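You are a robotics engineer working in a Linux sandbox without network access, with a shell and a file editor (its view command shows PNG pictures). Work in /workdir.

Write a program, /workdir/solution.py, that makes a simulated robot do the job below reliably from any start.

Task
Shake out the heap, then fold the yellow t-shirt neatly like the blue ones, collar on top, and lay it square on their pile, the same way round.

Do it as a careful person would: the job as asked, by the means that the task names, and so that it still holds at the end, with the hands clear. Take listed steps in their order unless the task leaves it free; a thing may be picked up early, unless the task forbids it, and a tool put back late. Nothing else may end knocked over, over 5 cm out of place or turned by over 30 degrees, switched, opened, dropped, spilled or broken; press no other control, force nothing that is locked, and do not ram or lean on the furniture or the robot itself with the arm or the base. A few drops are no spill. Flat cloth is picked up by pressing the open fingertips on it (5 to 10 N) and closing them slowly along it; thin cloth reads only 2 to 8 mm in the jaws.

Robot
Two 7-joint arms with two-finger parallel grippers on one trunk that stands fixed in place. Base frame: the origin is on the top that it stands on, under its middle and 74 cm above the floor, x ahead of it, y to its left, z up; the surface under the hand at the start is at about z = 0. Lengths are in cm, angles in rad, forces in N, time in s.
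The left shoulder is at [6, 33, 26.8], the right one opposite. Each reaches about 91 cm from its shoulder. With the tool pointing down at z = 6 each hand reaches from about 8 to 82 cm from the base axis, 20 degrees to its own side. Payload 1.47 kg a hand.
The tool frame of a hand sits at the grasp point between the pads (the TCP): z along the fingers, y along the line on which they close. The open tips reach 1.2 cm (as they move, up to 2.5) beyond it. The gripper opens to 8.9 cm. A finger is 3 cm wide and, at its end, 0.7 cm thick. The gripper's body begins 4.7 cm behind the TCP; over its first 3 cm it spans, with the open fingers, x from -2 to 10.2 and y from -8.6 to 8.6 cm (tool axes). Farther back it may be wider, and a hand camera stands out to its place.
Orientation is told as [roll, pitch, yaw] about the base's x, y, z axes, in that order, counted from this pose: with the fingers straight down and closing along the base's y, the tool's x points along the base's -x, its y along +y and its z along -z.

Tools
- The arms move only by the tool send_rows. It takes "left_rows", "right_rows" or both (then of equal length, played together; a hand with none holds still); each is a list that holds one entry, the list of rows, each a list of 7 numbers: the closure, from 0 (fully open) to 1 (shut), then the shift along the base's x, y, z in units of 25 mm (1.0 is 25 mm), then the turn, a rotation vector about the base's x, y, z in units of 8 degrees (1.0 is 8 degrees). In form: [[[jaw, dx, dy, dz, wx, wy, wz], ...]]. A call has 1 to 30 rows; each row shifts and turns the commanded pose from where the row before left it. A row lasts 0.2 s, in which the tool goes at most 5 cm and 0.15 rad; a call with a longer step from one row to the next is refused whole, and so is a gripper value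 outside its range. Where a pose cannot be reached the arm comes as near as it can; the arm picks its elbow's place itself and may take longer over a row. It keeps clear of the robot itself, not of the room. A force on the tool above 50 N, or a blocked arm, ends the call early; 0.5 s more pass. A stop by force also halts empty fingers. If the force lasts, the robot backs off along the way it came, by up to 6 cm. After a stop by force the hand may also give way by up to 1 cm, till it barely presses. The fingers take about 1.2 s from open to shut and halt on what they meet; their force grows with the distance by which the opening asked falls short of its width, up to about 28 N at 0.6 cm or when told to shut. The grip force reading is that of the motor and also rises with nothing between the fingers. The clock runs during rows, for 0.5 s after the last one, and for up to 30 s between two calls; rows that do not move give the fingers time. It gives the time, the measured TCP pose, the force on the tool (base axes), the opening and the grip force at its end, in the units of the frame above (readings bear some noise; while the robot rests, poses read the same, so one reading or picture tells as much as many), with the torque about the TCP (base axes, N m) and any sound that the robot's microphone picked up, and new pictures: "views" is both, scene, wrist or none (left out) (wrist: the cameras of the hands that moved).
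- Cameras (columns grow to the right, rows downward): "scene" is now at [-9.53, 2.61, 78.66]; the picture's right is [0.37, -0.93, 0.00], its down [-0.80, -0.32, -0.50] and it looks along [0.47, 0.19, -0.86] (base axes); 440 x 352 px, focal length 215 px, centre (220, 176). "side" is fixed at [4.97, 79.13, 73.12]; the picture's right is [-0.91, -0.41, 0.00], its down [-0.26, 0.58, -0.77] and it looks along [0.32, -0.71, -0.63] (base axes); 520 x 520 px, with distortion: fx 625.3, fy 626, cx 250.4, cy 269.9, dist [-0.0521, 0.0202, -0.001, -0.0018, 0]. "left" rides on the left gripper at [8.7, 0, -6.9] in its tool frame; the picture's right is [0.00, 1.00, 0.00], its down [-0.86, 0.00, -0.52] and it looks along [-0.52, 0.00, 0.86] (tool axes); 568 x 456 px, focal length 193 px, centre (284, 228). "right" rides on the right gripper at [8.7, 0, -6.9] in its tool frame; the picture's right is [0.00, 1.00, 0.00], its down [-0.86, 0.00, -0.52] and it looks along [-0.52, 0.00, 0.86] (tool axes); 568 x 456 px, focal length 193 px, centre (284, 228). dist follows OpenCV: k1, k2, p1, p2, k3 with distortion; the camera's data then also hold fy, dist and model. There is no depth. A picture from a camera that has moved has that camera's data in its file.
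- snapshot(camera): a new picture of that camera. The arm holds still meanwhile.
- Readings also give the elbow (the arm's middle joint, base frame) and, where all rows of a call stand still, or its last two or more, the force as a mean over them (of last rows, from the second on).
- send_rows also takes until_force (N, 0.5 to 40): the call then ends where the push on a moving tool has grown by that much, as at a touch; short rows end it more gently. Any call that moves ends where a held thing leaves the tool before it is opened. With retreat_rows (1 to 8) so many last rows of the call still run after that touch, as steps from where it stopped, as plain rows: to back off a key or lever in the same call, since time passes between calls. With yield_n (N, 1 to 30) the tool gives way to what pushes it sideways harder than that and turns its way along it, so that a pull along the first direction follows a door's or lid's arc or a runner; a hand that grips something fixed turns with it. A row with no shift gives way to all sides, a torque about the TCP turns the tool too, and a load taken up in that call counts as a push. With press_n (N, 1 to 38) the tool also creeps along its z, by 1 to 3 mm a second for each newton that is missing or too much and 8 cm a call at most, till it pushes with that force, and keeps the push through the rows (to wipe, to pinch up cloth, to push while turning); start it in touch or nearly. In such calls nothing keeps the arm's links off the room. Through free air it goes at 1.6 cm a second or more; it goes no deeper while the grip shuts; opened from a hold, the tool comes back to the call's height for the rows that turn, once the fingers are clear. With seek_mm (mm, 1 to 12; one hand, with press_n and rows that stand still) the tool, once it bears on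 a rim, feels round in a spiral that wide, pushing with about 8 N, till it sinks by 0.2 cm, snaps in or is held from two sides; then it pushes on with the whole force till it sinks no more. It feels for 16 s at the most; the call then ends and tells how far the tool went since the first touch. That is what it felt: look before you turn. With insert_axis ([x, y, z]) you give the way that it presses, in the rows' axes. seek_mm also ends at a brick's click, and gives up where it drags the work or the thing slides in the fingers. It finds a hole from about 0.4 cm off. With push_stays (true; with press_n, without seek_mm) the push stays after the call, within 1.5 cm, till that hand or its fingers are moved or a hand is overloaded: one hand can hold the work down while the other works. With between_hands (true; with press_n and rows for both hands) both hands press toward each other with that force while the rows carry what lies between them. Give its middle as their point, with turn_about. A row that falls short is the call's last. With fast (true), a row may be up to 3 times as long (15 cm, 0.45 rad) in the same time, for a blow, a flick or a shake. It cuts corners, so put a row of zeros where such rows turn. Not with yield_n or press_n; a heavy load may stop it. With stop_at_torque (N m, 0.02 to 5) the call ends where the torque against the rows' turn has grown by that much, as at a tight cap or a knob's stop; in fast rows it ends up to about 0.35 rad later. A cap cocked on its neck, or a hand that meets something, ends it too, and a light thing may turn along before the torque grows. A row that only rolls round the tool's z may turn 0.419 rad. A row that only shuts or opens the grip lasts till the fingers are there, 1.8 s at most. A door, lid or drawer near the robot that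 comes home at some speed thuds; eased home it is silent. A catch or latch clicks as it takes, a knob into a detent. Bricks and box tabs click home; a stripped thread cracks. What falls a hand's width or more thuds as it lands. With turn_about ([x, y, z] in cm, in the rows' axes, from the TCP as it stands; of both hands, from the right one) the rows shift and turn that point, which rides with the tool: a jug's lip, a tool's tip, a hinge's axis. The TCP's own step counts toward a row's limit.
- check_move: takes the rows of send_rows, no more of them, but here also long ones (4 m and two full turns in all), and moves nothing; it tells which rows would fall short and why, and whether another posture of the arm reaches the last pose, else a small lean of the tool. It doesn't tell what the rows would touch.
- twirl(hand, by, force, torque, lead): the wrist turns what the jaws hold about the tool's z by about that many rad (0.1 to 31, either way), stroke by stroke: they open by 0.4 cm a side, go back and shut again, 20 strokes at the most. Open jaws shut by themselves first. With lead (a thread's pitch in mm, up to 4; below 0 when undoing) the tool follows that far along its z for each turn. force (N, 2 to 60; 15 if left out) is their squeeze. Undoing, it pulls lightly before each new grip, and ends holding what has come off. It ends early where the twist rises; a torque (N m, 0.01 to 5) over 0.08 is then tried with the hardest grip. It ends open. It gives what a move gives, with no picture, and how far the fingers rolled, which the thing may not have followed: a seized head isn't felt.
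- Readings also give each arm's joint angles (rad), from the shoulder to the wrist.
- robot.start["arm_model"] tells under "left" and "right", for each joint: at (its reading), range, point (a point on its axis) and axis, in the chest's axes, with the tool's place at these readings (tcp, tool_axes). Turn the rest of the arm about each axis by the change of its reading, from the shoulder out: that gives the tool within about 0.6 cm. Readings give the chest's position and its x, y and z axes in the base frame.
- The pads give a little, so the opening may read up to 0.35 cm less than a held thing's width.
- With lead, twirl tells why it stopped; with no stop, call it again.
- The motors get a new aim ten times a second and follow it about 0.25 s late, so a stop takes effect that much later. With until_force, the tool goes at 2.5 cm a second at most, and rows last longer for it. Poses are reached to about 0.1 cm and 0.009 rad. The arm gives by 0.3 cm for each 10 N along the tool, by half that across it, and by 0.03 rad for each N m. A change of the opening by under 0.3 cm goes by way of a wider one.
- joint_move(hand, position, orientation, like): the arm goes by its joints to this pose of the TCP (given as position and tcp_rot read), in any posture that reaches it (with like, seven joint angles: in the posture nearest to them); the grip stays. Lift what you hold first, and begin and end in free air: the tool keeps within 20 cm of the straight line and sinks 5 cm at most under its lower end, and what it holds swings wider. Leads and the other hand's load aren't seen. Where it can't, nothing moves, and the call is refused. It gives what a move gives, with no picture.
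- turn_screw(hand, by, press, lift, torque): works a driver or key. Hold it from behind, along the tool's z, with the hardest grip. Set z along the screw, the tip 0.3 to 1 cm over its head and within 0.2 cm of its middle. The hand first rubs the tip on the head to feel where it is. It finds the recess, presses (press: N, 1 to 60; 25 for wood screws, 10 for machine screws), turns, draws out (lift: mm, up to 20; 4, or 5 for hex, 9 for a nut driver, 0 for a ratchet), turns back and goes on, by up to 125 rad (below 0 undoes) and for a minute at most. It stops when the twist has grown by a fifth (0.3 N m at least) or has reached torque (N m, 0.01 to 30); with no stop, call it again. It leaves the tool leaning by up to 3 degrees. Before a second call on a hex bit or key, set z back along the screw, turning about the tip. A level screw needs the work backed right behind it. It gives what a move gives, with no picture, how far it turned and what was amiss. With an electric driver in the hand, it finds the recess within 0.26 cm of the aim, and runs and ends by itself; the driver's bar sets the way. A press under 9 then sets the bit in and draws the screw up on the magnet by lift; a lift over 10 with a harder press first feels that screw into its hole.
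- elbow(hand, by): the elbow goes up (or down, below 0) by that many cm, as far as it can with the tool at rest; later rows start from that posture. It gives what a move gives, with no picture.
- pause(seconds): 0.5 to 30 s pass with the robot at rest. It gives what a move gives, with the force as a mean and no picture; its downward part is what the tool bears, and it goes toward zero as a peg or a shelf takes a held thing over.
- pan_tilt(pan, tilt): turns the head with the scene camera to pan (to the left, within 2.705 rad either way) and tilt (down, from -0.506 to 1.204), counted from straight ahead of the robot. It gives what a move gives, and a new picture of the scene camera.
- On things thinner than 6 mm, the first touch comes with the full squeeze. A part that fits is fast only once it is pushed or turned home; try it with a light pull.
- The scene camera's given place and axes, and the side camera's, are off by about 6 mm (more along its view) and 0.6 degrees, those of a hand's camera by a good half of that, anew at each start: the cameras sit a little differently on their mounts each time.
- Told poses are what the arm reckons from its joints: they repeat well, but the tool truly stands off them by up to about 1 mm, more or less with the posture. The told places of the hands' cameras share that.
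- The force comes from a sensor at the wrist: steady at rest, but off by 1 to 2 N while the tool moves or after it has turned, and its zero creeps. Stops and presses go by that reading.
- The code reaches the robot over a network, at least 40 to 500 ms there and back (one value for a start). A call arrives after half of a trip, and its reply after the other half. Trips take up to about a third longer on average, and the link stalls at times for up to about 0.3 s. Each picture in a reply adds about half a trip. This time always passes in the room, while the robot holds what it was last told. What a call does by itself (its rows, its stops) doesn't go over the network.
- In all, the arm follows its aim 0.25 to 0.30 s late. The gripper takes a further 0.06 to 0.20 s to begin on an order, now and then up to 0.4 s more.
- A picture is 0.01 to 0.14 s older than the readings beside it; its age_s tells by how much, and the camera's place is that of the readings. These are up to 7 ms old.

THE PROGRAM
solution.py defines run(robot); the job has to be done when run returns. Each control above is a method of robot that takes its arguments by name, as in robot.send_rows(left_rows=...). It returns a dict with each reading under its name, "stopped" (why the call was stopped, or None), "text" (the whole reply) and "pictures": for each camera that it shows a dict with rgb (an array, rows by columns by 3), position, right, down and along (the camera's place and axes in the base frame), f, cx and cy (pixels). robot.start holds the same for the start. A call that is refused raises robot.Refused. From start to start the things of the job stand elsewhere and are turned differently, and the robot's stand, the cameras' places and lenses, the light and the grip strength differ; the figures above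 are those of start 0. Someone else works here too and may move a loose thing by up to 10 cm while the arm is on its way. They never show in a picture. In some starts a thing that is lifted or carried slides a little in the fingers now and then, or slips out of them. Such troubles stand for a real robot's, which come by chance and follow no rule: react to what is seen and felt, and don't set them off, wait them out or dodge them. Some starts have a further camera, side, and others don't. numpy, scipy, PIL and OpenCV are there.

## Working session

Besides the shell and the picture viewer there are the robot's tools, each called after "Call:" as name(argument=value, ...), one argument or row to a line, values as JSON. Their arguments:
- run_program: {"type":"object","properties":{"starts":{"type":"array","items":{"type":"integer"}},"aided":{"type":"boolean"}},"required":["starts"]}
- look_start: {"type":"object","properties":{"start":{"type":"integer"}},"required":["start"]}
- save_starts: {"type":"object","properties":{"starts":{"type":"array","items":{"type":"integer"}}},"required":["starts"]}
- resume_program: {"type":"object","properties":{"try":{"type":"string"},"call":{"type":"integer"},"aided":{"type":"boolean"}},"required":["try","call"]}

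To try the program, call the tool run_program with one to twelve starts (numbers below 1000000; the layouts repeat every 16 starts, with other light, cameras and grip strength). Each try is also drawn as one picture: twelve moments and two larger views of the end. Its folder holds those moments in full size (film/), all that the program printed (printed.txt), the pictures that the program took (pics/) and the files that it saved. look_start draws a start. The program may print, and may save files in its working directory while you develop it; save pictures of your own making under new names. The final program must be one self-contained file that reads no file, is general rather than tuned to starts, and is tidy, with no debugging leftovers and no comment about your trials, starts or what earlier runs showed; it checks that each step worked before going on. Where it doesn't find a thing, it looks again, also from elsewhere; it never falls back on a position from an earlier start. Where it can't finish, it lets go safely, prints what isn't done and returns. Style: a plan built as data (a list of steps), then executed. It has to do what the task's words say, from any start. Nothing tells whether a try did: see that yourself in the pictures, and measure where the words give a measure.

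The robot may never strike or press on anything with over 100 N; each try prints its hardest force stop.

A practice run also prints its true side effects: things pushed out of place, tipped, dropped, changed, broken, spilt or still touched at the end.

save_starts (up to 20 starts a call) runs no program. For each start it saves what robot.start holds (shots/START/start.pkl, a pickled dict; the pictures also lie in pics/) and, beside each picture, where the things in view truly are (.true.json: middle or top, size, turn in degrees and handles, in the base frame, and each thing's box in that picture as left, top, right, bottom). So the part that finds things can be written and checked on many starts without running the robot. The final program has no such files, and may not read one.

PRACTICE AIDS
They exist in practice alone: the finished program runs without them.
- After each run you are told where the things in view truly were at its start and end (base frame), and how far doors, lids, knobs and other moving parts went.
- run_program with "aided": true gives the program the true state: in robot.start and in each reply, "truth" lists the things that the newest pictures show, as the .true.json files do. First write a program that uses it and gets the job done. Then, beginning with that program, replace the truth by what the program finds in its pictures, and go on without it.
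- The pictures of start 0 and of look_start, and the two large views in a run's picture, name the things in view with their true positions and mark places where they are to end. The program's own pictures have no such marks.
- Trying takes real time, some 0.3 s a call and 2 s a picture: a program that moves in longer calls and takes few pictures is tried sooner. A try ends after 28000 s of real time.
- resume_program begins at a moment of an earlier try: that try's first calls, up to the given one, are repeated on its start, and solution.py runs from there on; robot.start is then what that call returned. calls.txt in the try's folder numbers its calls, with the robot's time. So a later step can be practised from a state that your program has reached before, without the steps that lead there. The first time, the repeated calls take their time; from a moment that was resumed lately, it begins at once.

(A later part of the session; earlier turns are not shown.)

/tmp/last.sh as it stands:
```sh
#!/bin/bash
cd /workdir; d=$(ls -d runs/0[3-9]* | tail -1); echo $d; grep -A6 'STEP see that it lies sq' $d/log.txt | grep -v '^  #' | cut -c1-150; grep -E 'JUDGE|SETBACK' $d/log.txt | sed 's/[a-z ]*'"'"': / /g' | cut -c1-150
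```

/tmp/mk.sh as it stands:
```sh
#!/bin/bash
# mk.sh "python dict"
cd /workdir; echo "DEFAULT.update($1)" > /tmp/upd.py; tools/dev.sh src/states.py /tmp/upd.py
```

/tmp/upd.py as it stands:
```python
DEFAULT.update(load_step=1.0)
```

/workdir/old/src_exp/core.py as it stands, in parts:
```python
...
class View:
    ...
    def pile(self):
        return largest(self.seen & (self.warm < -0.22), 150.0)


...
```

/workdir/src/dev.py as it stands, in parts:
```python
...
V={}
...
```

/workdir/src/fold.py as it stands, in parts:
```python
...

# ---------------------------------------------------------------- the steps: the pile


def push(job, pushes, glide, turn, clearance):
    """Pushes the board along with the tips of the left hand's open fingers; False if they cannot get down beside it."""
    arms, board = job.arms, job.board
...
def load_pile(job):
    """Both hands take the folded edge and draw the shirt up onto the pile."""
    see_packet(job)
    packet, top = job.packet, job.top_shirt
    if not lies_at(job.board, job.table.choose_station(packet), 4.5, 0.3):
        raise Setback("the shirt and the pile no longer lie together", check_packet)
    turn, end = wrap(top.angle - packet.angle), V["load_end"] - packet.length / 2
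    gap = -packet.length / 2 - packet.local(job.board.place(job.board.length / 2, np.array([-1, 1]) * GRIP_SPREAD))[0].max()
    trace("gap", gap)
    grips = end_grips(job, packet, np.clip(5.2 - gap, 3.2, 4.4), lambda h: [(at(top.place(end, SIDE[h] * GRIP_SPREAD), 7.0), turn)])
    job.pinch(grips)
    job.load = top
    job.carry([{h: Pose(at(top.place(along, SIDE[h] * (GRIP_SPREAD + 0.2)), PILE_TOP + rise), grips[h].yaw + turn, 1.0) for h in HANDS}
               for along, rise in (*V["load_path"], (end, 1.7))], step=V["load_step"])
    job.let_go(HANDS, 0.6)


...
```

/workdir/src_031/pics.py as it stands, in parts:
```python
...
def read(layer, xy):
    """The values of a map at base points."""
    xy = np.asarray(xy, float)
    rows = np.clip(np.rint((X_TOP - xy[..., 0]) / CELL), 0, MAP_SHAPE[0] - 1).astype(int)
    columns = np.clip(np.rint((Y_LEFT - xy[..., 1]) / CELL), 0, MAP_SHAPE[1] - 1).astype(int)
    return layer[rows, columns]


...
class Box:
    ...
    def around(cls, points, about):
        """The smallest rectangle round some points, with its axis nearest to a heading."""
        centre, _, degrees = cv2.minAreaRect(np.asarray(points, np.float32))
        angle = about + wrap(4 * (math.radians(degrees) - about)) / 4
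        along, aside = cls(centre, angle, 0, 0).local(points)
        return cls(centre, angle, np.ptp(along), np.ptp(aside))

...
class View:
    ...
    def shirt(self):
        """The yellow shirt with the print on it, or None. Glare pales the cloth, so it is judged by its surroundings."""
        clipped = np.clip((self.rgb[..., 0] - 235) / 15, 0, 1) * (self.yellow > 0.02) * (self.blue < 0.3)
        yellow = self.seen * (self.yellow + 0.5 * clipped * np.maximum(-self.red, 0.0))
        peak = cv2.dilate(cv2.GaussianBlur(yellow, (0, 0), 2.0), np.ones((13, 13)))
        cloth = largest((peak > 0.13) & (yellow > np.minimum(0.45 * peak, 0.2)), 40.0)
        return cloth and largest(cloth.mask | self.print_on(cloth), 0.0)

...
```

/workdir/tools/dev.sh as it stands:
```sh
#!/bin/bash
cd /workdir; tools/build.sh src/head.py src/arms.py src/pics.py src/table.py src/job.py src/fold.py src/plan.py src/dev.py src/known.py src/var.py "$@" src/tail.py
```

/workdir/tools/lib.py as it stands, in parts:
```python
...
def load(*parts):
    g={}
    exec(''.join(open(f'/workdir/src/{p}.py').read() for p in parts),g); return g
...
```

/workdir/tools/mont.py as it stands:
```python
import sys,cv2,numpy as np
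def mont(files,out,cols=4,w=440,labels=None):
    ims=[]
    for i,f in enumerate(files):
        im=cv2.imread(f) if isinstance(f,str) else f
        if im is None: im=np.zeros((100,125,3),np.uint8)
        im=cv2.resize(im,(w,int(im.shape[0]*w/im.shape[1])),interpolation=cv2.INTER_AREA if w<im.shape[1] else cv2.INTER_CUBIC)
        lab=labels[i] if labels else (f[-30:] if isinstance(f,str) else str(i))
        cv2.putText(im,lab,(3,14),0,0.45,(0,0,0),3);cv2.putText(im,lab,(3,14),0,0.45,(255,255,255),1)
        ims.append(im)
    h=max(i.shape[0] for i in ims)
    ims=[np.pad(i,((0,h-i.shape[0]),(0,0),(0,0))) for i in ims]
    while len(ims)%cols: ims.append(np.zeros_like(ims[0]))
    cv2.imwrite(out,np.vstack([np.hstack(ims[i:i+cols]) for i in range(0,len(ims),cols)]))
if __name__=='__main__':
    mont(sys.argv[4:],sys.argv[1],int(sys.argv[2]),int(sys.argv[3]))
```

Call:
resume_program(
  try="031_start35",
  call=132,
  aided=true,
)

```text
start 35: the program ran to its end; ended at 370 s after 13 calls; force stops 0; side effects: wt board was pushed out of place; picture: runs/035_start35/film.png
truly, at the start (base frame, cm): yellow t-shirt middle [33.4, 0.5, 3.5], its own corners (two of the hem, then the upper outer ends) [[30.0, 4.1, 0.1], [34.3, 0.9, 0.1], [32.9, -11.2, 0.1], [30.4, -3.1, 0.1]], the middle of its top edge [31.9, -3.0, 5.8], 16% lying open; blue link lead middle [34.8, -25.0, 0.2]; white link lead middle [24.8, -27.5, 0.3]; blue barrel plug middle [32.6, -34.3, 0.6], turned 0.0 degrees; red link lead middle [44.8, -27.0, 0.3]; blue barrel plug middle [37.0, -34.3, 0.6], turned 180.0 degrees; white barrel plug middle [27.0, -34.3, 0.6], turned -175.0 degrees; red barrel plug middle [42.6, -34.3, 0.6], turned -3.0 degrees; white barrel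 plug middle [22.6, -34.3, 0.6], turned -4.0 degrees; red barrel plug middle [47.0, -34.3, 0.6], turned -176.0 degrees
truly, at the end (base frame, cm): yellow t-shirt middle [29.0, 8.8, 6.2], its own corners (two of the hem, then the upper outer ends) [[41.5, 12.9, 5.7], [42.0, 4.3, 5.5], [25.7, 2.4, 5.9], [25.4, 12.6, 5.6]], the middle of its top edge [39.9, 8.3, 5.7], 29% lying open; blue barrel plug middle [32.6, -34.3, 0.6], turned 0.0 degrees; white barrel plug middle [27.0, -34.3, 0.6], turned -175.0 degrees; blue barrel plug middle [37.0, -34.3, 0.6], turned 180.0 degrees; white barrel plug middle [22.6, -34.3, 0.6], turned -4.0 degrees; blue link lead middle [34.8, -25.0, 0.2]; white link lead middle [24.8, -27.5, 0.3]; red barrel plug middle [42.6, -34.3, 0.6], turned -3.0 degrees; folded blue t-shirt middle [29.0, 9.0, 4.0], turned -89.0 degrees; red barrel plug middle [47.0, -34.3, 0.6], turned -176.0 degrees; red link lead middle [44.8, -27.0, 0.3]; folded blue t-shirt middle [30.9, 9.3, 1.9], turned -91.0 degrees
```

```bash
/tmp/last.sh; /tmp/mk.sh "load_step=2.0, load_path=((19.0,1.5),(17.0,9.0),(14.0,17.0),(10.5,21.0),(6.0,19.0),(0.0,13.5),(-6.0,6.0))"
```

```text
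runs/035_start35
STEP see that it lies square on the pile @143 r139
       T [41.5 12.9 5.7] [42.0 4.3 5.5] [25.7 2.4 5.9] [25.4 12.6 5.6] n[39.9 8.3 5.7] 0.29 8.7
       B fold 29.0 9.0 4.0 1.0
       B fold 30.9 9.3 1.9 -1.0
loaded <31.5 8.9 -0.0deg 26.0x22.8> <30.4 8.6 0.0deg 23.8x21.8>
load <-0.0 -0.0 0.0deg 23.8x21.8>
JUDGE packet 0 {' 0.29, ' 0.29, ' 0.2, ' 0.39, ' 0.04, ' 0.37, ' 0.46, ' 0.0}
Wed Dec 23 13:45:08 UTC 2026
```

Call:
resume_program(
  try="031_start35",
  call=132,
  aided=true,
)

```text
start 35: the program ran to its end; ended at 366 s after 13 calls; force stops 0; side effects: wt board was pushed out of place; picture: runs/036_start35/film.png
truly, at the start (base frame, cm): yellow t-shirt middle [33.4, 0.5, 3.5], its own corners (two of the hem, then the upper outer ends) [[30.0, 4.1, 0.1], [34.3, 0.9, 0.1], [32.9, -11.2, 0.1], [30.4, -3.1, 0.1]], the middle of its top edge [31.9, -3.0, 5.8], 16% lying open; blue link lead middle [34.8, -25.0, 0.2]; white link lead middle [24.8, -27.5, 0.3]; blue barrel plug middle [32.6, -34.3, 0.6], turned 0.0 degrees; red link lead middle [44.8, -27.0, 0.3]; blue barrel plug middle [37.0, -34.3, 0.6], turned 180.0 degrees; white barrel plug middle [27.0, -34.3, 0.6], turned -175.0 degrees; red barrel plug middle [42.6, -34.3, 0.6], turned -3.0 degrees; white barrel plug middle [22.6, -34.3, 0.6], turned -4.0 degrees; red barrel plug middle [47.0, -34.3, 0.6], turned -176.0 degrees
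truly, at the end (base frame, cm): yellow t-shirt middle [29.5, 8.9, 6.2], its own corners (two of the hem, then the upper outer ends) [[41.7, 13.1, 5.8], [42.9, 4.7, 5.5], [27.5, 1.9, 5.9], [26.1, 12.3, 5.6]], the middle of its top edge [40.3, 9.0, 5.6], 29% lying open; blue barrel plug middle [32.6, -34.3, 0.6], turned 0.0 degrees; white barrel plug middle [27.0, -34.3, 0.6], turned -175.0 degrees; blue barrel plug middle [37.0, -34.3, 0.6], turned 180.0 degrees; white barrel plug middle [22.6, -34.3, 0.6], turned -4.0 degrees; blue link lead middle [34.8, -25.0, 0.2]; white link lead middle [24.8, -27.5, 0.3]; red barrel plug middle [42.6, -34.3, 0.6], turned -3.0 degrees; folded blue t-shirt middle [30.0, 8.9, 4.0], turned -88.0 degrees; red barrel plug middle [47.0, -34.3, 0.6], turned -176.0 degrees; red link lead middle [44.8, -27.0, 0.3]; folded blue t-shirt middle [30.9, 9.3, 1.9], turned -91.0 degrees
```

```bash
/tmp/last.sh; cd /workdir; python3 - <<'E'
from PIL import Image
import glob
fs=[sorted(glob.glob(f'runs/{r}_start35/v*_{t}.jpg'))[0] for r,t in (('036','packet'),('033','load'),('034','load'),('035','load'),('036','load'))]
ims=[Image.open(f).resize((400,400)) for f in fs]
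sheet=Image.new('RGB',(400*5,400))
for i,im in enumerate(ims): sheet.paste(im,(i*400,0))
sheet.save('view/a.png')
E
```

```text
runs/036_start35
STEP see that it lies square on the pile @143 r105
       T [41.7 13.1 5.8] [42.9 4.7 5.5] [27.5 1.9 5.9] [26.1 12.3 5.6] n[40.3 9.0 5.6] 0.29 8.6
       B fold 30.0 8.9 4.0 2.0
       B fold 30.9 9.3 1.9 -1.0
loaded <31.8 8.8 1.2deg 25.9x22.3> <31.0 8.8 1.2deg 24.3x22.3>
load <0.6 0.2 1.2deg 24.3x22.3>
JUDGE packet 0 {' 0.46, ' 0.04, ' 0.46, ' 0.49, ' 0.09, ' 0.48, ' 0.6, ' 0.16}
```

View /workdir/view/a.png

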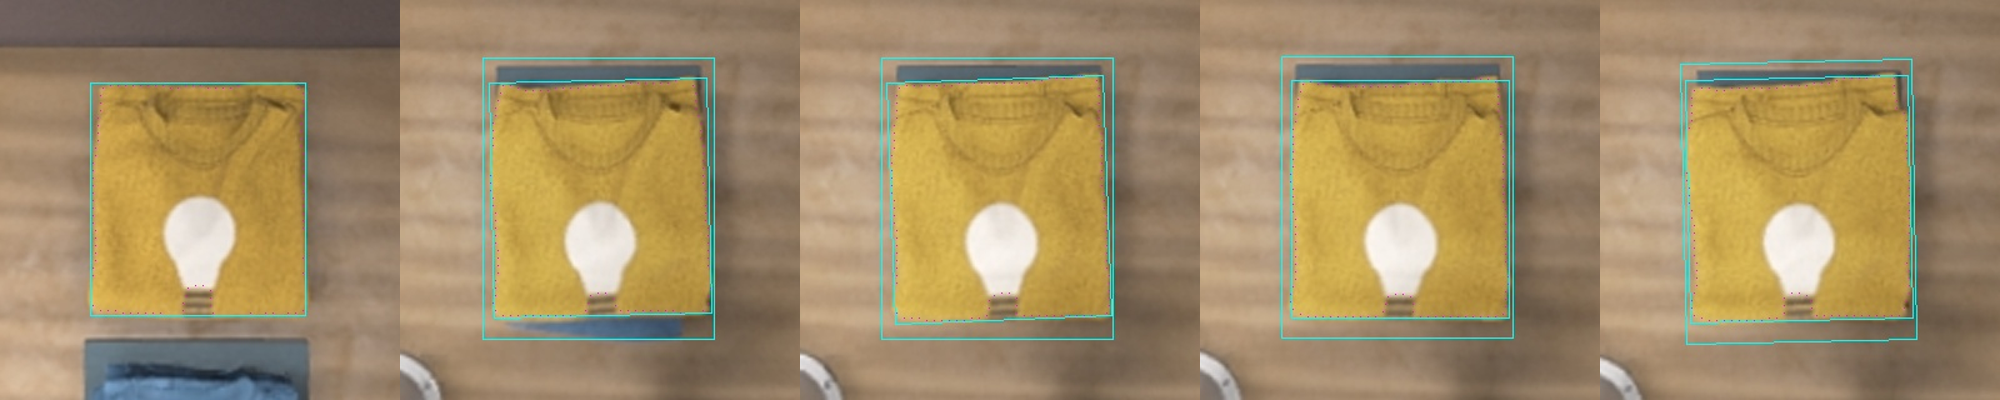

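```bash
/tmp/mk.sh "load_step=1.6, load_path=((18.5,1.5),(15.0,7.5),(11.0,13.5),(7.0,17.5),(3.0,16.5),(-2.0,11.0),(-6.5,5.0))"
```

```text
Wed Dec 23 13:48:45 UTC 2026
```

Call:
resume_program(
  try="031_start35",
  call=132,
  aided=true,
)

```text
start 35: the program ran to its end; ended at 368 s after 13 calls; force stops 0; side effects: wt board was pushed out of place; picture: runs/037_start35/film.png
truly, at the start (base frame, cm): yellow t-shirt middle [33.4, 0.5, 3.5], its own corners (two of the hem, then the upper outer ends) [[30.0, 4.1, 0.1], [34.3, 0.9, 0.1], [32.9, -11.2, 0.1], [30.4, -3.1, 0.1]], the middle of its top edge [31.9, -3.0, 5.8], 16% lying open; blue link lead middle [34.8, -25.0, 0.2]; white link lead middle [24.8, -27.5, 0.3]; blue barrel plug middle [32.6, -34.3, 0.6], turned 0.0 degrees; red link lead middle [44.8, -27.0, 0.3]; blue barrel plug middle [37.0, -34.3, 0.6], turned 180.0 degrees; white barrel plug middle [27.0, -34.3, 0.6], turned -175.0 degrees; red barrel plug middle [42.6, -34.3, 0.6], turned -3.0 degrees; white barrel plug middle [22.6, -34.3, 0.6], turned -4.0 degrees; red barrel plug middle [47.0, -34.3, 0.6], turned -176.0 degrees
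truly, at the end (base frame, cm): yellow t-shirt middle [29.1, 8.9, 6.2], its own corners (two of the hem, then the upper outer ends) [[41.6, 12.9, 5.9], [42.1, 4.2, 5.9], [25.8, 2.4, 5.9], [25.6, 12.5, 5.6]], the middle of its top edge [40.0, 8.3, 5.6], 29% lying open; blue barrel plug middle [32.6, -34.3, 0.6], turned 0.0 degrees; white barrel plug middle [27.0, -34.3, 0.6], turned -175.0 degrees; blue barrel plug middle [37.0, -34.3, 0.6], turned 180.0 degrees; white barrel plug middle [22.6, -34.3, 0.6], turned -4.0 degrees; blue link lead middle [34.8, -25.0, 0.2]; white link lead middle [24.8, -27.5, 0.3]; red barrel plug middle [42.6, -34.3, 0.6], turned -3.0 degrees; folded blue t-shirt middle [30.0, 8.9, 4.0], turned -88.0 degrees; red barrel plug middle [47.0, -34.3, 0.6], turned -176.0 degrees; red link lead middle [44.8, -27.0, 0.3]; folded blue t-shirt middle [30.9, 9.3, 1.9], turned -91.0 degrees
```

```bash
cd /workdir && python3 - <<'E'
p='src/fold.py'; s=open(p).read()
s=s.replace("""for along, rise in (*V["load_path"], (end, 1.7))], step=V["load_step"])""","""for along, rise in (*OVER_THE_PILE, (end, 1.7))], step=1.6)""")
s=s.replace("""# ---------------------------------------------------------------- the steps: the pile

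""","""# ---------------------------------------------------------------- the steps: the pile

OVER_THE_PILE = [(18.5, 1.5), (15.0, 7.5), (11.0, 13.5), (7.0, 17.5), (3.0, 16.5), (-2.0, 11.0), (-6.5, 5.0)]

""")
s=s.replace('"""Both hands take the folded edge and draw the shirt up onto the pile."""','"""Both hands take the folded edge and lift the shirt onto the pile, so high that it does not drag the blue one along."""')
open(p,'w').write(s)
E
for s in 33 35 36 41 42 47; do echo "== $s"; grep -E '^(STEP|SETBACK|collar|hem |FORCED|FAIL)' runs/031_start$s/log.txt | awk '/^STEP/{sub(/^STEP /,""); sub(/ @[0-9]+/,""); printf "%s; ", $0; next}{printf "\n   >> %s\n", substr($0,1,110)}' | cut -c1-420; echo; done
```

```text
== 33
look over the table r0; have the pile out of the way r25; pick up the heap r25; shake it out r153; trail it on the table r240; take its lowest corner r278; lay it out corner to corner r518; 
   >> hem 24.4 0.64 1242 -0.45
lay it out by the sleeves r750; 
   >> collar <43.6 -5.2 124.8deg 0.0x35.3> 0.24 1238.8125

   >> SETBACK lay it out by the sleeves stopped in row 4 (right hand): the held thing left the tool; the commanded p
shake it out r895; trail it on the table r935; pick up the heap r994; shake it out r1128; trail it on the table r1175; take its lowest corner r1204; lay it out corner to corner r1398; 
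   >> hem 37.3 0.75 902 0.06
lay it out by the sleeves r1603; 
   >> collar <20.3 6.3 -9.9deg 0.0x35.3> 0.49 907.0625

   >> SETBACK lay it out by the sleeves the collar does not lie free
have the pile out of the way r1607; pick up the heap r1607; shake it out r1728; trail it on the table r1791; take its lowest corner r1826; lay it out corner to corner r1979; 
   >> hem 24.6 0.66 1180 -0.46
lay it out by the sleeves r2205; 
   >> collar <43.8 -3.8 121.2deg 0.0x35.3> 0.15 1183.1875
lay it flat by the hem r2423; 
   >> hem 31.8 0.93 1222 0.03
see that it lies flat r2594; fold in the right side r2604; fold in the left side r2717; fold the collar end over r2873; see that it is folded neatly r2993; 
   >> FAIL TimeoutError('dev limit') ^^^^^^^^^^^^^^^^^^^^^^^^^^^^^^^^^^^^^^^^^^^^^^^^^^^^^^^^^^^^^

== 35
look over the table r0; have the pile out of the way r18; pick up the heap r18; shake it out r138; trail it on the table r216; take its lowest corner r254; lay it out corner to corner r491; 
   >> hem 24.2 0.61 1181 -0.43
lay it out by the sleeves r701; 
   >> collar <48.7 -10.7 128.5deg 0.0x35.2> 0.35 1176.375
lay it flat by the hem r933; 
   >> hem 32.4 0.95 1100 -0.16
see that it lies flat r1142; fold in the right side r1149; fold in the left side r1285; fold the collar end over r1494; see that it is folded neatly r1630; bring the pile up to it r1645; lay it on the pile r1714; see that it lies square on the pile r1902; put the pile back r1908; see that it still lies on the pile r2060; 
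   >> SETBACK see that it still lies on the pile the shirt has slid on the pile
have the pile out of the way r2066; pick up the heap r2311; 
   >> SETBACK pick up the heap the shirt is no longer where it was seen
pick up the heap r2323; shake it out r2463; trail it on the table r2522; pick up the heap r2568; shake it out r2661; trail it on the table r2706; take its lowest corner r2732; lay it out corner to corner r2860; 
   >> FAIL TimeoutError('dev limit') ~~~~~~~~^^^^^^^

== 36
look over the table r0; have the pile out of the way r19; pick up the heap r19; shake it out r148; trail it on the table r238; take its lowest corner r275; lay it out corner to corner r509; 
   >> hem 24.6 0.67 1151 -0.36
lay it out by the sleeves r705; 
   >> collar <45.5 -4.3 122.2deg 0.0x34.6> 0.25 1150.5
lay it flat by the hem r948; 
   >> hem 31.4 0.91 1057 -0.11
see that it lies flat r1152; fold in the right side r1159; fold in the left side r1292; fold the collar end over r1528; see that it is folded neatly r1681; bring the pile up to it r1694; lay it on the pile r1766; see that it lies square on the pile r1957; 
   >> FORCED

   >> SETBACK see that it lies square on the pile forced
have the pile out of the way r1967; pick up the heap r2296; shake it out r2415; trail it on the table r2469; pick up the heap r2521; shake it out r2608; trail it on the table r2648; take its lowest corner r2673; lay it out corner to corner r2773; 
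   >> hem 33.3 0.67 1229 0.31
lay it out by the sleeves r2918; 
   >> collar <50.1 27.0 -140.0deg 0.0x34.6> 0.31 1229.625

   >> FAIL TimeoutError('dev limit') l_force=1.5)

== 41
look over the table r0; have the pile out of the way r19; pick up the heap r19; shake it out r151; trail it on the table r238; take its lowest corner r274; lay it out corner to corner r509; 
   >> hem 24.1 0.65 1205 -0.42
lay it out by the sleeves r724; 
   >> collar <44.3 -5.3 123.0deg 0.0x35.0> 0.22 1205.125
lay it flat by the hem r969; 
   >> hem 31.0 0.84 989 -0.14
see that it lies flat r1157; 
   >> SETBACK see that it lies flat a corner of the hem is turned in
lay it out by the sleeves r1168; lay it flat by the hem r1357; 
   >> hem 33.5 0.94 1456 0.02
see that it lies flat r1543; fold in the right side r1556; fold in the left side r1665; fold the collar end over r1848; see that it is folded neatly r2012; bring the pile up to it r2028; lay it on the pile r2098; see that it lies square on the pile r2252; 
   >> FORCED

   >> SETBACK see that it lies square on the pile forced
have the pile out of the way r2261; pick up the heap r2474; 
   >> SETBACK pick up the heap the shirt is no longer where it was seen
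pick up the heap r2489; shake it out r2624; trail it on the table r2667; pick up the heap r2705; shake it out r2796; trail it on the table r2829; take its lowest corner r2848; 
   >> FAIL TimeoutError('dev limit') ^^^^^^^^^^^^^

== 42
look over the table r0; have the pile out of the way r17; pick up the heap r17; shake it out r162; trail it on the table r250; take its lowest corner r288; lay it out corner to corner r591; 
   >> hem 24.8 0.67 1129 -0.35
lay it out by the sleeves r808; 
   >> collar <50.9 -9.5 125.1deg 0.0x35.4> 0.18 1130.1875
lay it flat by the hem r1066; 
   >> hem 33.1 0.92 1104 -0.14
see that it lies flat r1235; fold in the right side r1241; fold in the left side r1370; fold the collar end over r1633; 
   >> SETBACK fold the collar end over stopped in row 5 (right hand): the held thing left the tool; the commanded po
have the pile out of the way r1729; pick up the heap r1729; shake it out r1817; trail it on the table r1870; pick up the heap r1930; shake it out r2076; trail it on the table r2127; take its lowest corner r2154; lay it out corner to corner r2331; 
   >> hem 31.5 0.79 958 -0.33
lay it out by the sleeves r2483; 
   >> collar <56.6 8.6 155.3deg 0.0x35.4> 0.54 959.125

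   >> SETBACK lay it out by the sleeves the collar does not lie free
have the pile out of the way r2488; pick up the heap r2488; shake it out r2543; trail it on the table r2584; take its lowest corner r2610; lay it out corner to corner r2717; 
   >> hem 34.6 0.68 1129 0.26
lay it out by the sleeves r2825; 
   >> collar <56.3 25.1 -146.7deg 0.0x35.4> 0.23 1129.9375

   >> SETBACK lay it out by the sleeves stopped in row 5 (left hand): the held thing left the tool; the commanded po
shake it out r2942; trail it on the table r2975; take its lowest corner r2992; 
   >> FAIL TimeoutError('dev limit') ^^^^^^^^^^^^^^^^^^^^^^^^^^^^^^^^^^^^^^^^^^^^^^^^^^^^^^^^^^^^^

== 47
look over the table r0; have the pile out of the way r16; pick up the heap r16; shake it out r121; trail it on the table r204; take its lowest corner r240; lay it out corner to corner r446; 
   >> hem 24.0 0.64 1155 -0.33
lay it out by the sleeves r678; 
   >> collar <50.7 5.8 130.3deg 0.0x35.2> 0.26 1150.625
lay it flat by the hem r913; 
   >> hem 32.3 0.92 1270 0.02
see that it lies flat r1122; 
   >> SETBACK see that it lies flat a corner of the hem is turned in
lay it out by the sleeves r1133; lay it flat by the hem r1337; 
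   >> hem 34.0 0.95 1726 0.03
see that it lies flat r1528; fold in the right side r1542; 
   >> FORCED

   >> SETBACK fold in the right side forced
have the pile out of the way r1669; pick up the heap r1669; shake it out r1780; trail it on the table r1834; pick up the heap r1889; shake it out r1990; trail it on the table r2086; take its lowest corner r2141; 
   >> SETBACK take its lowest corner the shirt hangs too short for both hands
shake it out r2254; trail it on the table r2324; pick up the heap r2401; shake it out r2514; trail it on the table r2556; take its lowest corner r2582; lay it out corner to corner r2719; 
   >> hem 36.9 0.78 947 -0.1
lay it out by the sleeves r2861; 
   >> collar <48.3 17.2 179.9deg 0.0x35.2> 0.48 942.625

   >> SETBACK lay it out by the sleeves the collar does not lie free
have the pile out of the way r2865; pick up the heap r2865; shake it out r2932; trail it on the table r2981; 
   >> FAIL TimeoutError('dev limit') ^^^^^^^^^^^^^^^^^^^^^^^^^^^^^^^^^^^^^^^^^^^^^^^^^^^^^^^^^^^^^^^^^^^^^^^^^^^^^^^
```

```bash
cd /workdir && python3 - <<'E'
import glob,pickle,re
from PIL import Image,ImageDraw
tiles=[]
for s in (33,36,42,47,35,41):
    fs=sorted(glob.glob(f'runs/031_start{s}/v*.jpg'))
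    fs=[f for f in fs if re.search('_(heap|line|diag)',f)]
    fs=fs[3:] if len(fs)>3 else []
    for f in fs:
        im=Image.open(f).resize((312,300)); d=ImageDraw.Draw(im)
        d.text((3,3),f'{s} '+f.split('/')[-1][:-4],fill='white')
        tiles.append(im)
print(len(tiles))
C=6;R=(len(tiles)+C-1)//C
sheet=Image.new('RGB',(312*C,300*R))
for i,im in enumerate(tiles): sheet.paste(im,((i%C)*312,(i//C)*300))
sheet.save('view/a.png')
E
for s in 33 36 42 47; do echo == $s; grep -E -B3 '^hem ' runs/031_start$s/log.txt | grep -E '^ +T|^hem' | cut -c1-150; done
```

```text
31
== 33
       T [29.4 40.7 0.2] [42.5 19.0 2.3] [21.0 -5.9 4.0] [59.3 19.2 0.7] n[43.3 -4.1 0.2] 0.69 4.0
hem 24.4 0.64 1242 -0.45
       T [42.3 -2.3 0.2] [25.3 -2.8 0.8] [46.9 10.4 0.1] [40.5 34.8 0.1] n[33.3 33.3 1.3] 0.52 3.3
hem 37.3 0.75 902 0.06
       T [28.1 40.9 1.0] [40.6 26.9 0.2] [21.1 -6.3 0.1] [59.9 20.2 0.7] n[43.2 -2.8 0.2] 0.65 3.7
hem 24.6 0.66 1180 -0.46
       T [50.2 28.9 0.2] [53.0 -3.4 0.4] [21.8 -13.5 2.8] [26.4 35.8 0.1] n[31.0 8.8 0.6] 0.68 4.0
hem 31.8 0.93 1222 0.03
== 36
       T [28.7 39.7 1.3] [42.7 20.0 1.3] [24.1 -0.8 3.6] [59.3 21.1 0.3] n[44.5 -3.3 0.2] 0.63 3.8
hem 24.6 0.67 1151 -0.36
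       T [52.0 23.9 0.8] [47.2 -7.1 0.4] [22.8 -8.1 3.5] [26.7 36.5 0.4] n[34.4 10.4 0.8] 0.59 3.8
hem 31.4 0.91 1057 -0.11
       T [22.6 -4.6 2.8] [33.9 4.3 0.2] [28.4 40.1 3.0] [56.6 -1.3 0.2] n[49.1 26.0 0.2] 0.68 5.3
hem 33.3 0.67 1229 0.31
== 42
       T [33.7 34.6 1.0] [50.8 11.1 1.4] [28.7 -5.1 2.6] [64.0 16.5 0.4] n[49.9 -8.3 0.2] 0.62 4.1
hem 24.8 0.67 1129 -0.35
       T [54.1 17.2 0.8] [48.9 -15.1 0.2] [21.3 -14.6 1.7] [27.2 30.3 0.1] n[37.9 4.4 0.6] 0.61 4.1
hem 33.1 0.92 1104 -0.14
       T [34.7 32.6 0.6] [58.7 21.5 0.2] [44.5 -9.6 1.0] [39.9 7.5 0.1] n[27.5 -6.8 2.0] 0.52 4.9
hem 31.5 0.79 958 -0.33
       T [53.7 4.1 0.9] [29.1 -13.6 0.2] [61.5 -3.4 0.4] [33.9 39.6 2.2] n[54.8 24.1 0.2] 0.62 3.5
hem 34.6 0.68 1129 0.26
== 47
       T [33.6 48.4 1.0] [45.6 32.5 2.5] [25.5 3.5 3.0] [62.9 32.8 1.0] n[49.8 7.9 0.2] 0.64 3.2
hem 24.0 0.64 1155 -0.33
       T [56.7 37.7 0.6] [56.8 5.3 0.2] [22.9 -3.0 1.9] [26.0 46.8 1.2] n[34.4 20.2 0.6] 0.69 3.5
hem 32.3 0.92 1270 0.02
       T [63.1 40.7 0.8] [63.8 6.3 0.2] [27.7 -2.6 0.5] [27.8 42.9 0.1] n[17.4 22.8 0.2] 0.94 4.1
hem 34.0 0.95 1726 0.03
       T [47.9 4.0 0.2] [26.5 2.6 2.6] [47.3 23.3 0.6] [51.7 41.2 0.5] n[34.2 43.8 0.1] 0.52 3.8
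hem 36.9 0.78 947 -0.1
```

View /workdir/view/a.png

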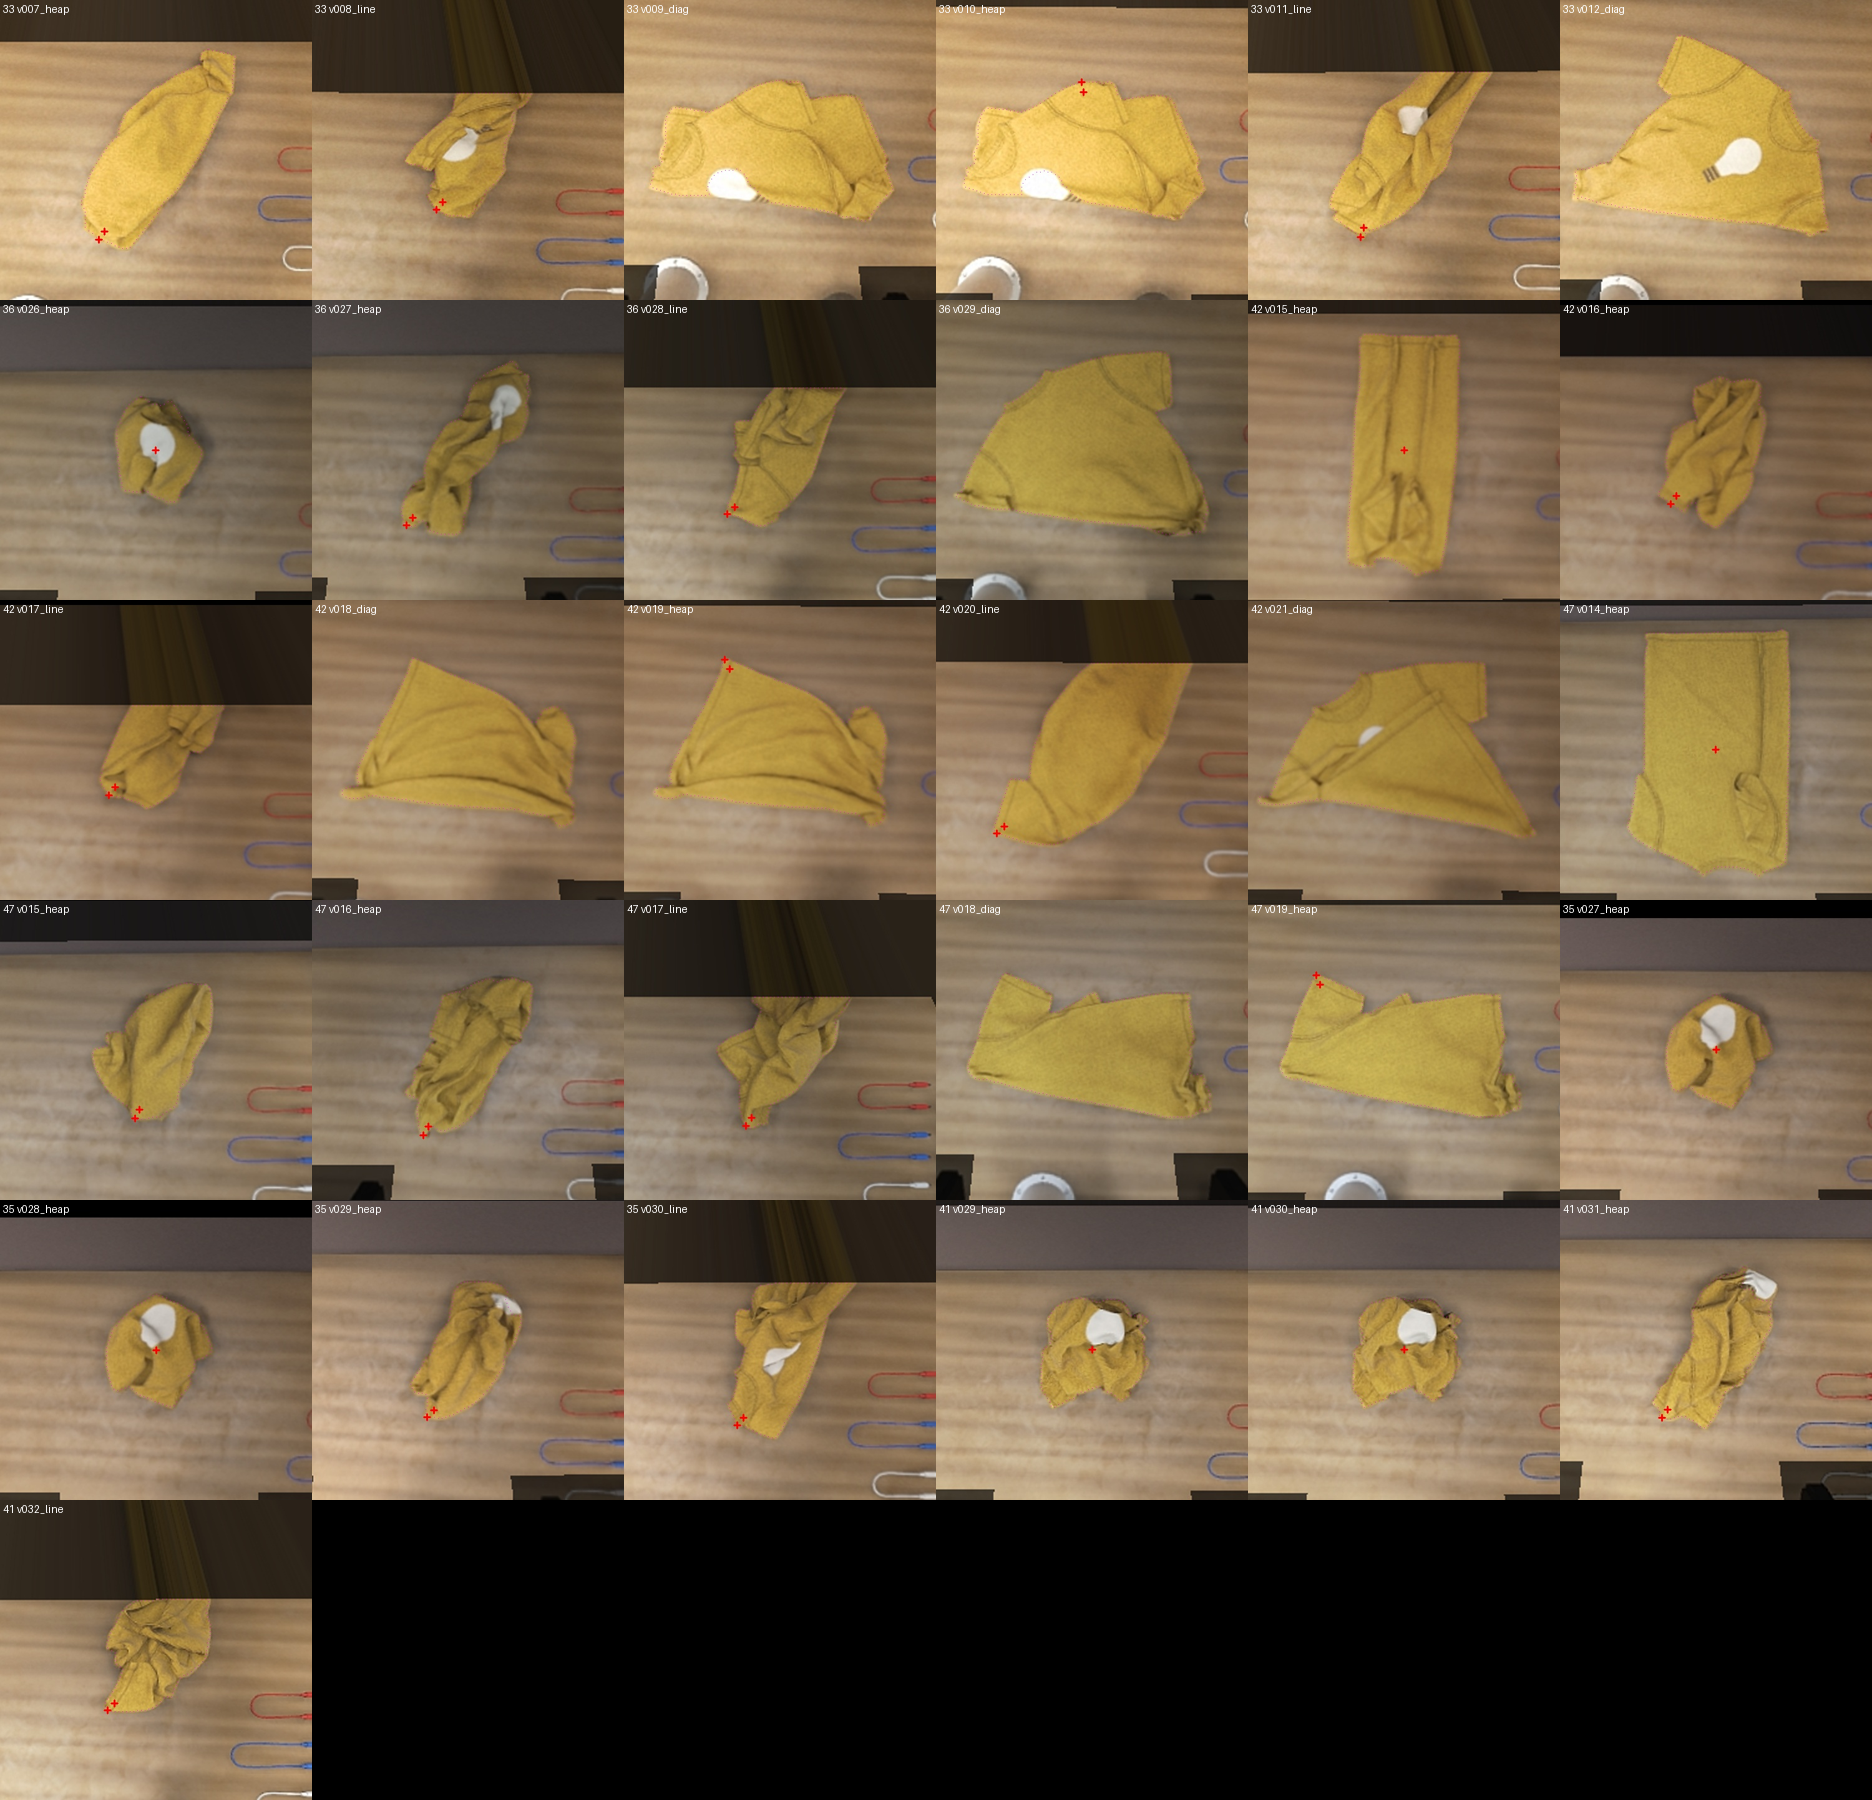

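```bash
cd /workdir && cat tools/lib.py | head -30; cat > /tmp/strip.py <<'E'
import sys,glob,pickle,numpy as np
sys.path.insert(0,'/workdir')
import os; os.chdir('/tmp')
g={}
exec(''.join(open(f'/workdir/src/{n}.py').read() for n in('head','arms','pics','table')),g)
for f in sorted(glob.glob('/workdir/runs/0[23][1679]_start*/v*_strip.pkl'))+['/workdir/runs/031_start42/v015_heap.pkl']:
    pic,_=pickle.load(open(f,'rb')); s=g['View'](pic).shirt(); b=g['Box'].around(s.outline,0.0)
    print(f[14:-4],f'{b.length:.1f} {b.width:.1f} {s.area/b.length/b.width:.3f}')
E
timeout 300 python3 /tmp/strip.py; grep -n 'V\[' src/*.py | cut -c1-170
```

```text
import sys,glob,pickle,os
os.makedirs('/tmp/fake',exist_ok=True); os.chdir('/tmp/fake')
sys.path.insert(0,'/workdir/tools')
from mont import mont
def load(*parts):
    g={}
    exec(''.join(open(f'/workdir/src/{p}.py').read() for p in parts),g); return g
def survey(n,tag):
    return pickle.load(open(glob.glob(f'/workdir/runs/02[12]_start{n}/v*_{tag}.pkl')[0],'rb'))
026_start10/v017_strip 48.6 22.6 0.883
026_start12/v021_strip 49.0 21.0 0.923
026_start13/v012_strip 50.3 21.4 0.916
026_start14/v015_strip 48.3 22.7 0.902
026_start3/v013_strip 49.7 20.8 0.946
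026_start4/v014_strip 48.1 20.9 0.898
026_start6/v011_strip 49.5 22.3 0.846
026_start7/v014_strip 48.3 23.3 0.902
026_start9/v012_strip 48.6 21.4 0.892
027_start0/v013_strip 50.3 21.5 0.946
027_start1/v025_strip 49.8 20.9 0.936
027_start10/v016_strip 49.5 20.9 0.952
027_start11/v017_strip 48.9 20.8 0.947
027_start11/v041_strip 49.1 19.4 0.955
027_start14/v015_strip 49.5 21.0 0.946
027_start15/v020_strip 48.6 20.5 0.937
027_start8/v013_strip 49.3 21.3 0.934
027_start9/v025_strip 49.2 20.2 0.961
029_start16/v017_strip 49.6 21.6 0.948
029_start17/v036_strip 49.9 22.0 0.919
029_start20/v014_strip 49.8 21.4 0.948
029_start21/v014_strip 49.0 21.2 0.940
029_start22/v014_strip 49.7 21.3 0.954
029_start22/v033_strip 49.7 21.5 0.941
029_start23/v014_strip 50.0 21.3 0.939
029_start24/v017_strip 50.0 21.4 0.934
029_start27/v017_strip 49.6 20.8 0.950
029_start29/v014_strip 49.6 21.0 0.953
031_start32/v017_strip 49.2 21.6 0.935
031_start33/v021_strip 50.0 21.0 0.951
031_start34/v014_strip 48.9 20.8 0.955
031_start35/v014_strip 49.6 21.5 0.943
031_start36/v014_strip 49.2 20.0 0.967
031_start39/v014_strip 50.4 21.6 0.940
031_start40/v014_strip 48.9 21.3 0.948
031_start41/v017_strip 49.7 21.9 0.941
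031_start42/v014_strip 50.2 20.9 0.950
031_start44/v016_strip 49.4 20.9 0.938
031_start46/v014_strip 49.4 21.4 0.943
031_start42/v015_heap 48.7 21.1 0.931
src/arms.py:225:        backward = abs(self.reply[hand + "_joint angles"][0] + SIDE[hand] * ahead) > V["unwind"]
src/dev.py:76:    V.update(DEFAULT); V.update(BY_START.get(vid) or VARIANTS[vid%len(VARIANTS)]); V['id']=vid; trace('VARIANT',V,_time.strftime('%H:%M:%S'))
src/fold.py:98:    grips = end_grips(job, frame, V["end_bite"], lambda h: [(at(frame.place(frame.length / 2 - 5.0, SIDE[h] * GRIP_SPREAD), 2.0), 0.0)])
src/fold.py:101:    fold = V["over"] / 2 + 0.3
src/fold.py:104:                for h in HANDS} for share, rise in zip((-0.7, 0.0, 0.7, 1.0), (*V["arc"], 0.0))], step=3.0)
src/fold.py:228:    turn, end = wrap(top.angle - packet.angle), V["load_end"] - packet.length / 2
src/job.py:372:    end = np.array([V["sleeve_end"], y])
src/job.py:373:    job.take_pair(tips, V["sleeve_bite"], end, math.pi / 2)
src/job.py:374:    job.spread(np.array([table.wall - 12.0, y]), end, table.length - V["sleeve_drop"], 0.85 * table.length)
src/job.py:405:    job.take_pair(tips, V["hem_bite"], end, site.angle + math.pi / 2)
src/job.py:407:    job.stroke_out({h: unit(SIDE[h] * across(site.axis) + V["hem_way"] * site.axis) for h in HANDS}, V["hem_z"])
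src/tail.py:5:    if V.get('force') and any(V['force'] in k for k in flaws):
src/tail.py:6:        V['force']=None; trace('FORCED'); return 'forced'
```

Call:
save_starts(
  starts=[48,49,50,51,52,53,54,55,56,57,58,60],
)

```text
shots/48: start.pkl, pics/000_scene.true.json, pics/000_right.true.json, pics/000_left.true.json, pics/000_side.true.json
shots/49: start.pkl, pics/000_scene.true.json, pics/000_right.true.json, pics/000_left.true.json, pics/000_side.true.json
shots/50: start.pkl, pics/000_scene.true.json, pics/000_right.true.json, pics/000_left.true.json, pics/000_side.true.json
shots/51: start.pkl, pics/000_scene.true.json, pics/000_right.true.json, pics/000_left.true.json, pics/000_side.true.json
shots/52: start.pkl, pics/000_scene.true.json, pics/000_right.true.json, pics/000_left.true.json, pics/000_side.true.json
shots/53: start.pkl, pics/000_scene.true.json, pics/000_right.true.json, pics/000_left.true.json, pics/000_side.true.json
shots/54: start.pkl, pics/000_scene.true.json, pics/000_right.true.json, pics/000_left.true.json, pics/000_side.true.json
shots/55: start.pkl, pics/000_scene.true.json, pics/000_right.true.json, pics/000_left.true.json, pics/000_side.true.json
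shots/56: start.pkl, pics/000_scene.true.json, pics/000_right.true.json, pics/000_left.true.json, pics/000_side.true.json
shots/57: start.pkl, pics/000_scene.true.json, pics/000_right.true.json, pics/000_left.true.json, pics/000_side.true.json
shots/58: start.pkl, pics/000_scene.true.json, pics/000_right.true.json, pics/000_left.true.json, pics/000_side.true.json
shots/60: start.pkl, pics/000_scene.true.json, pics/000_right.true.json, pics/000_left.true.json, pics/000_side.true.json
```

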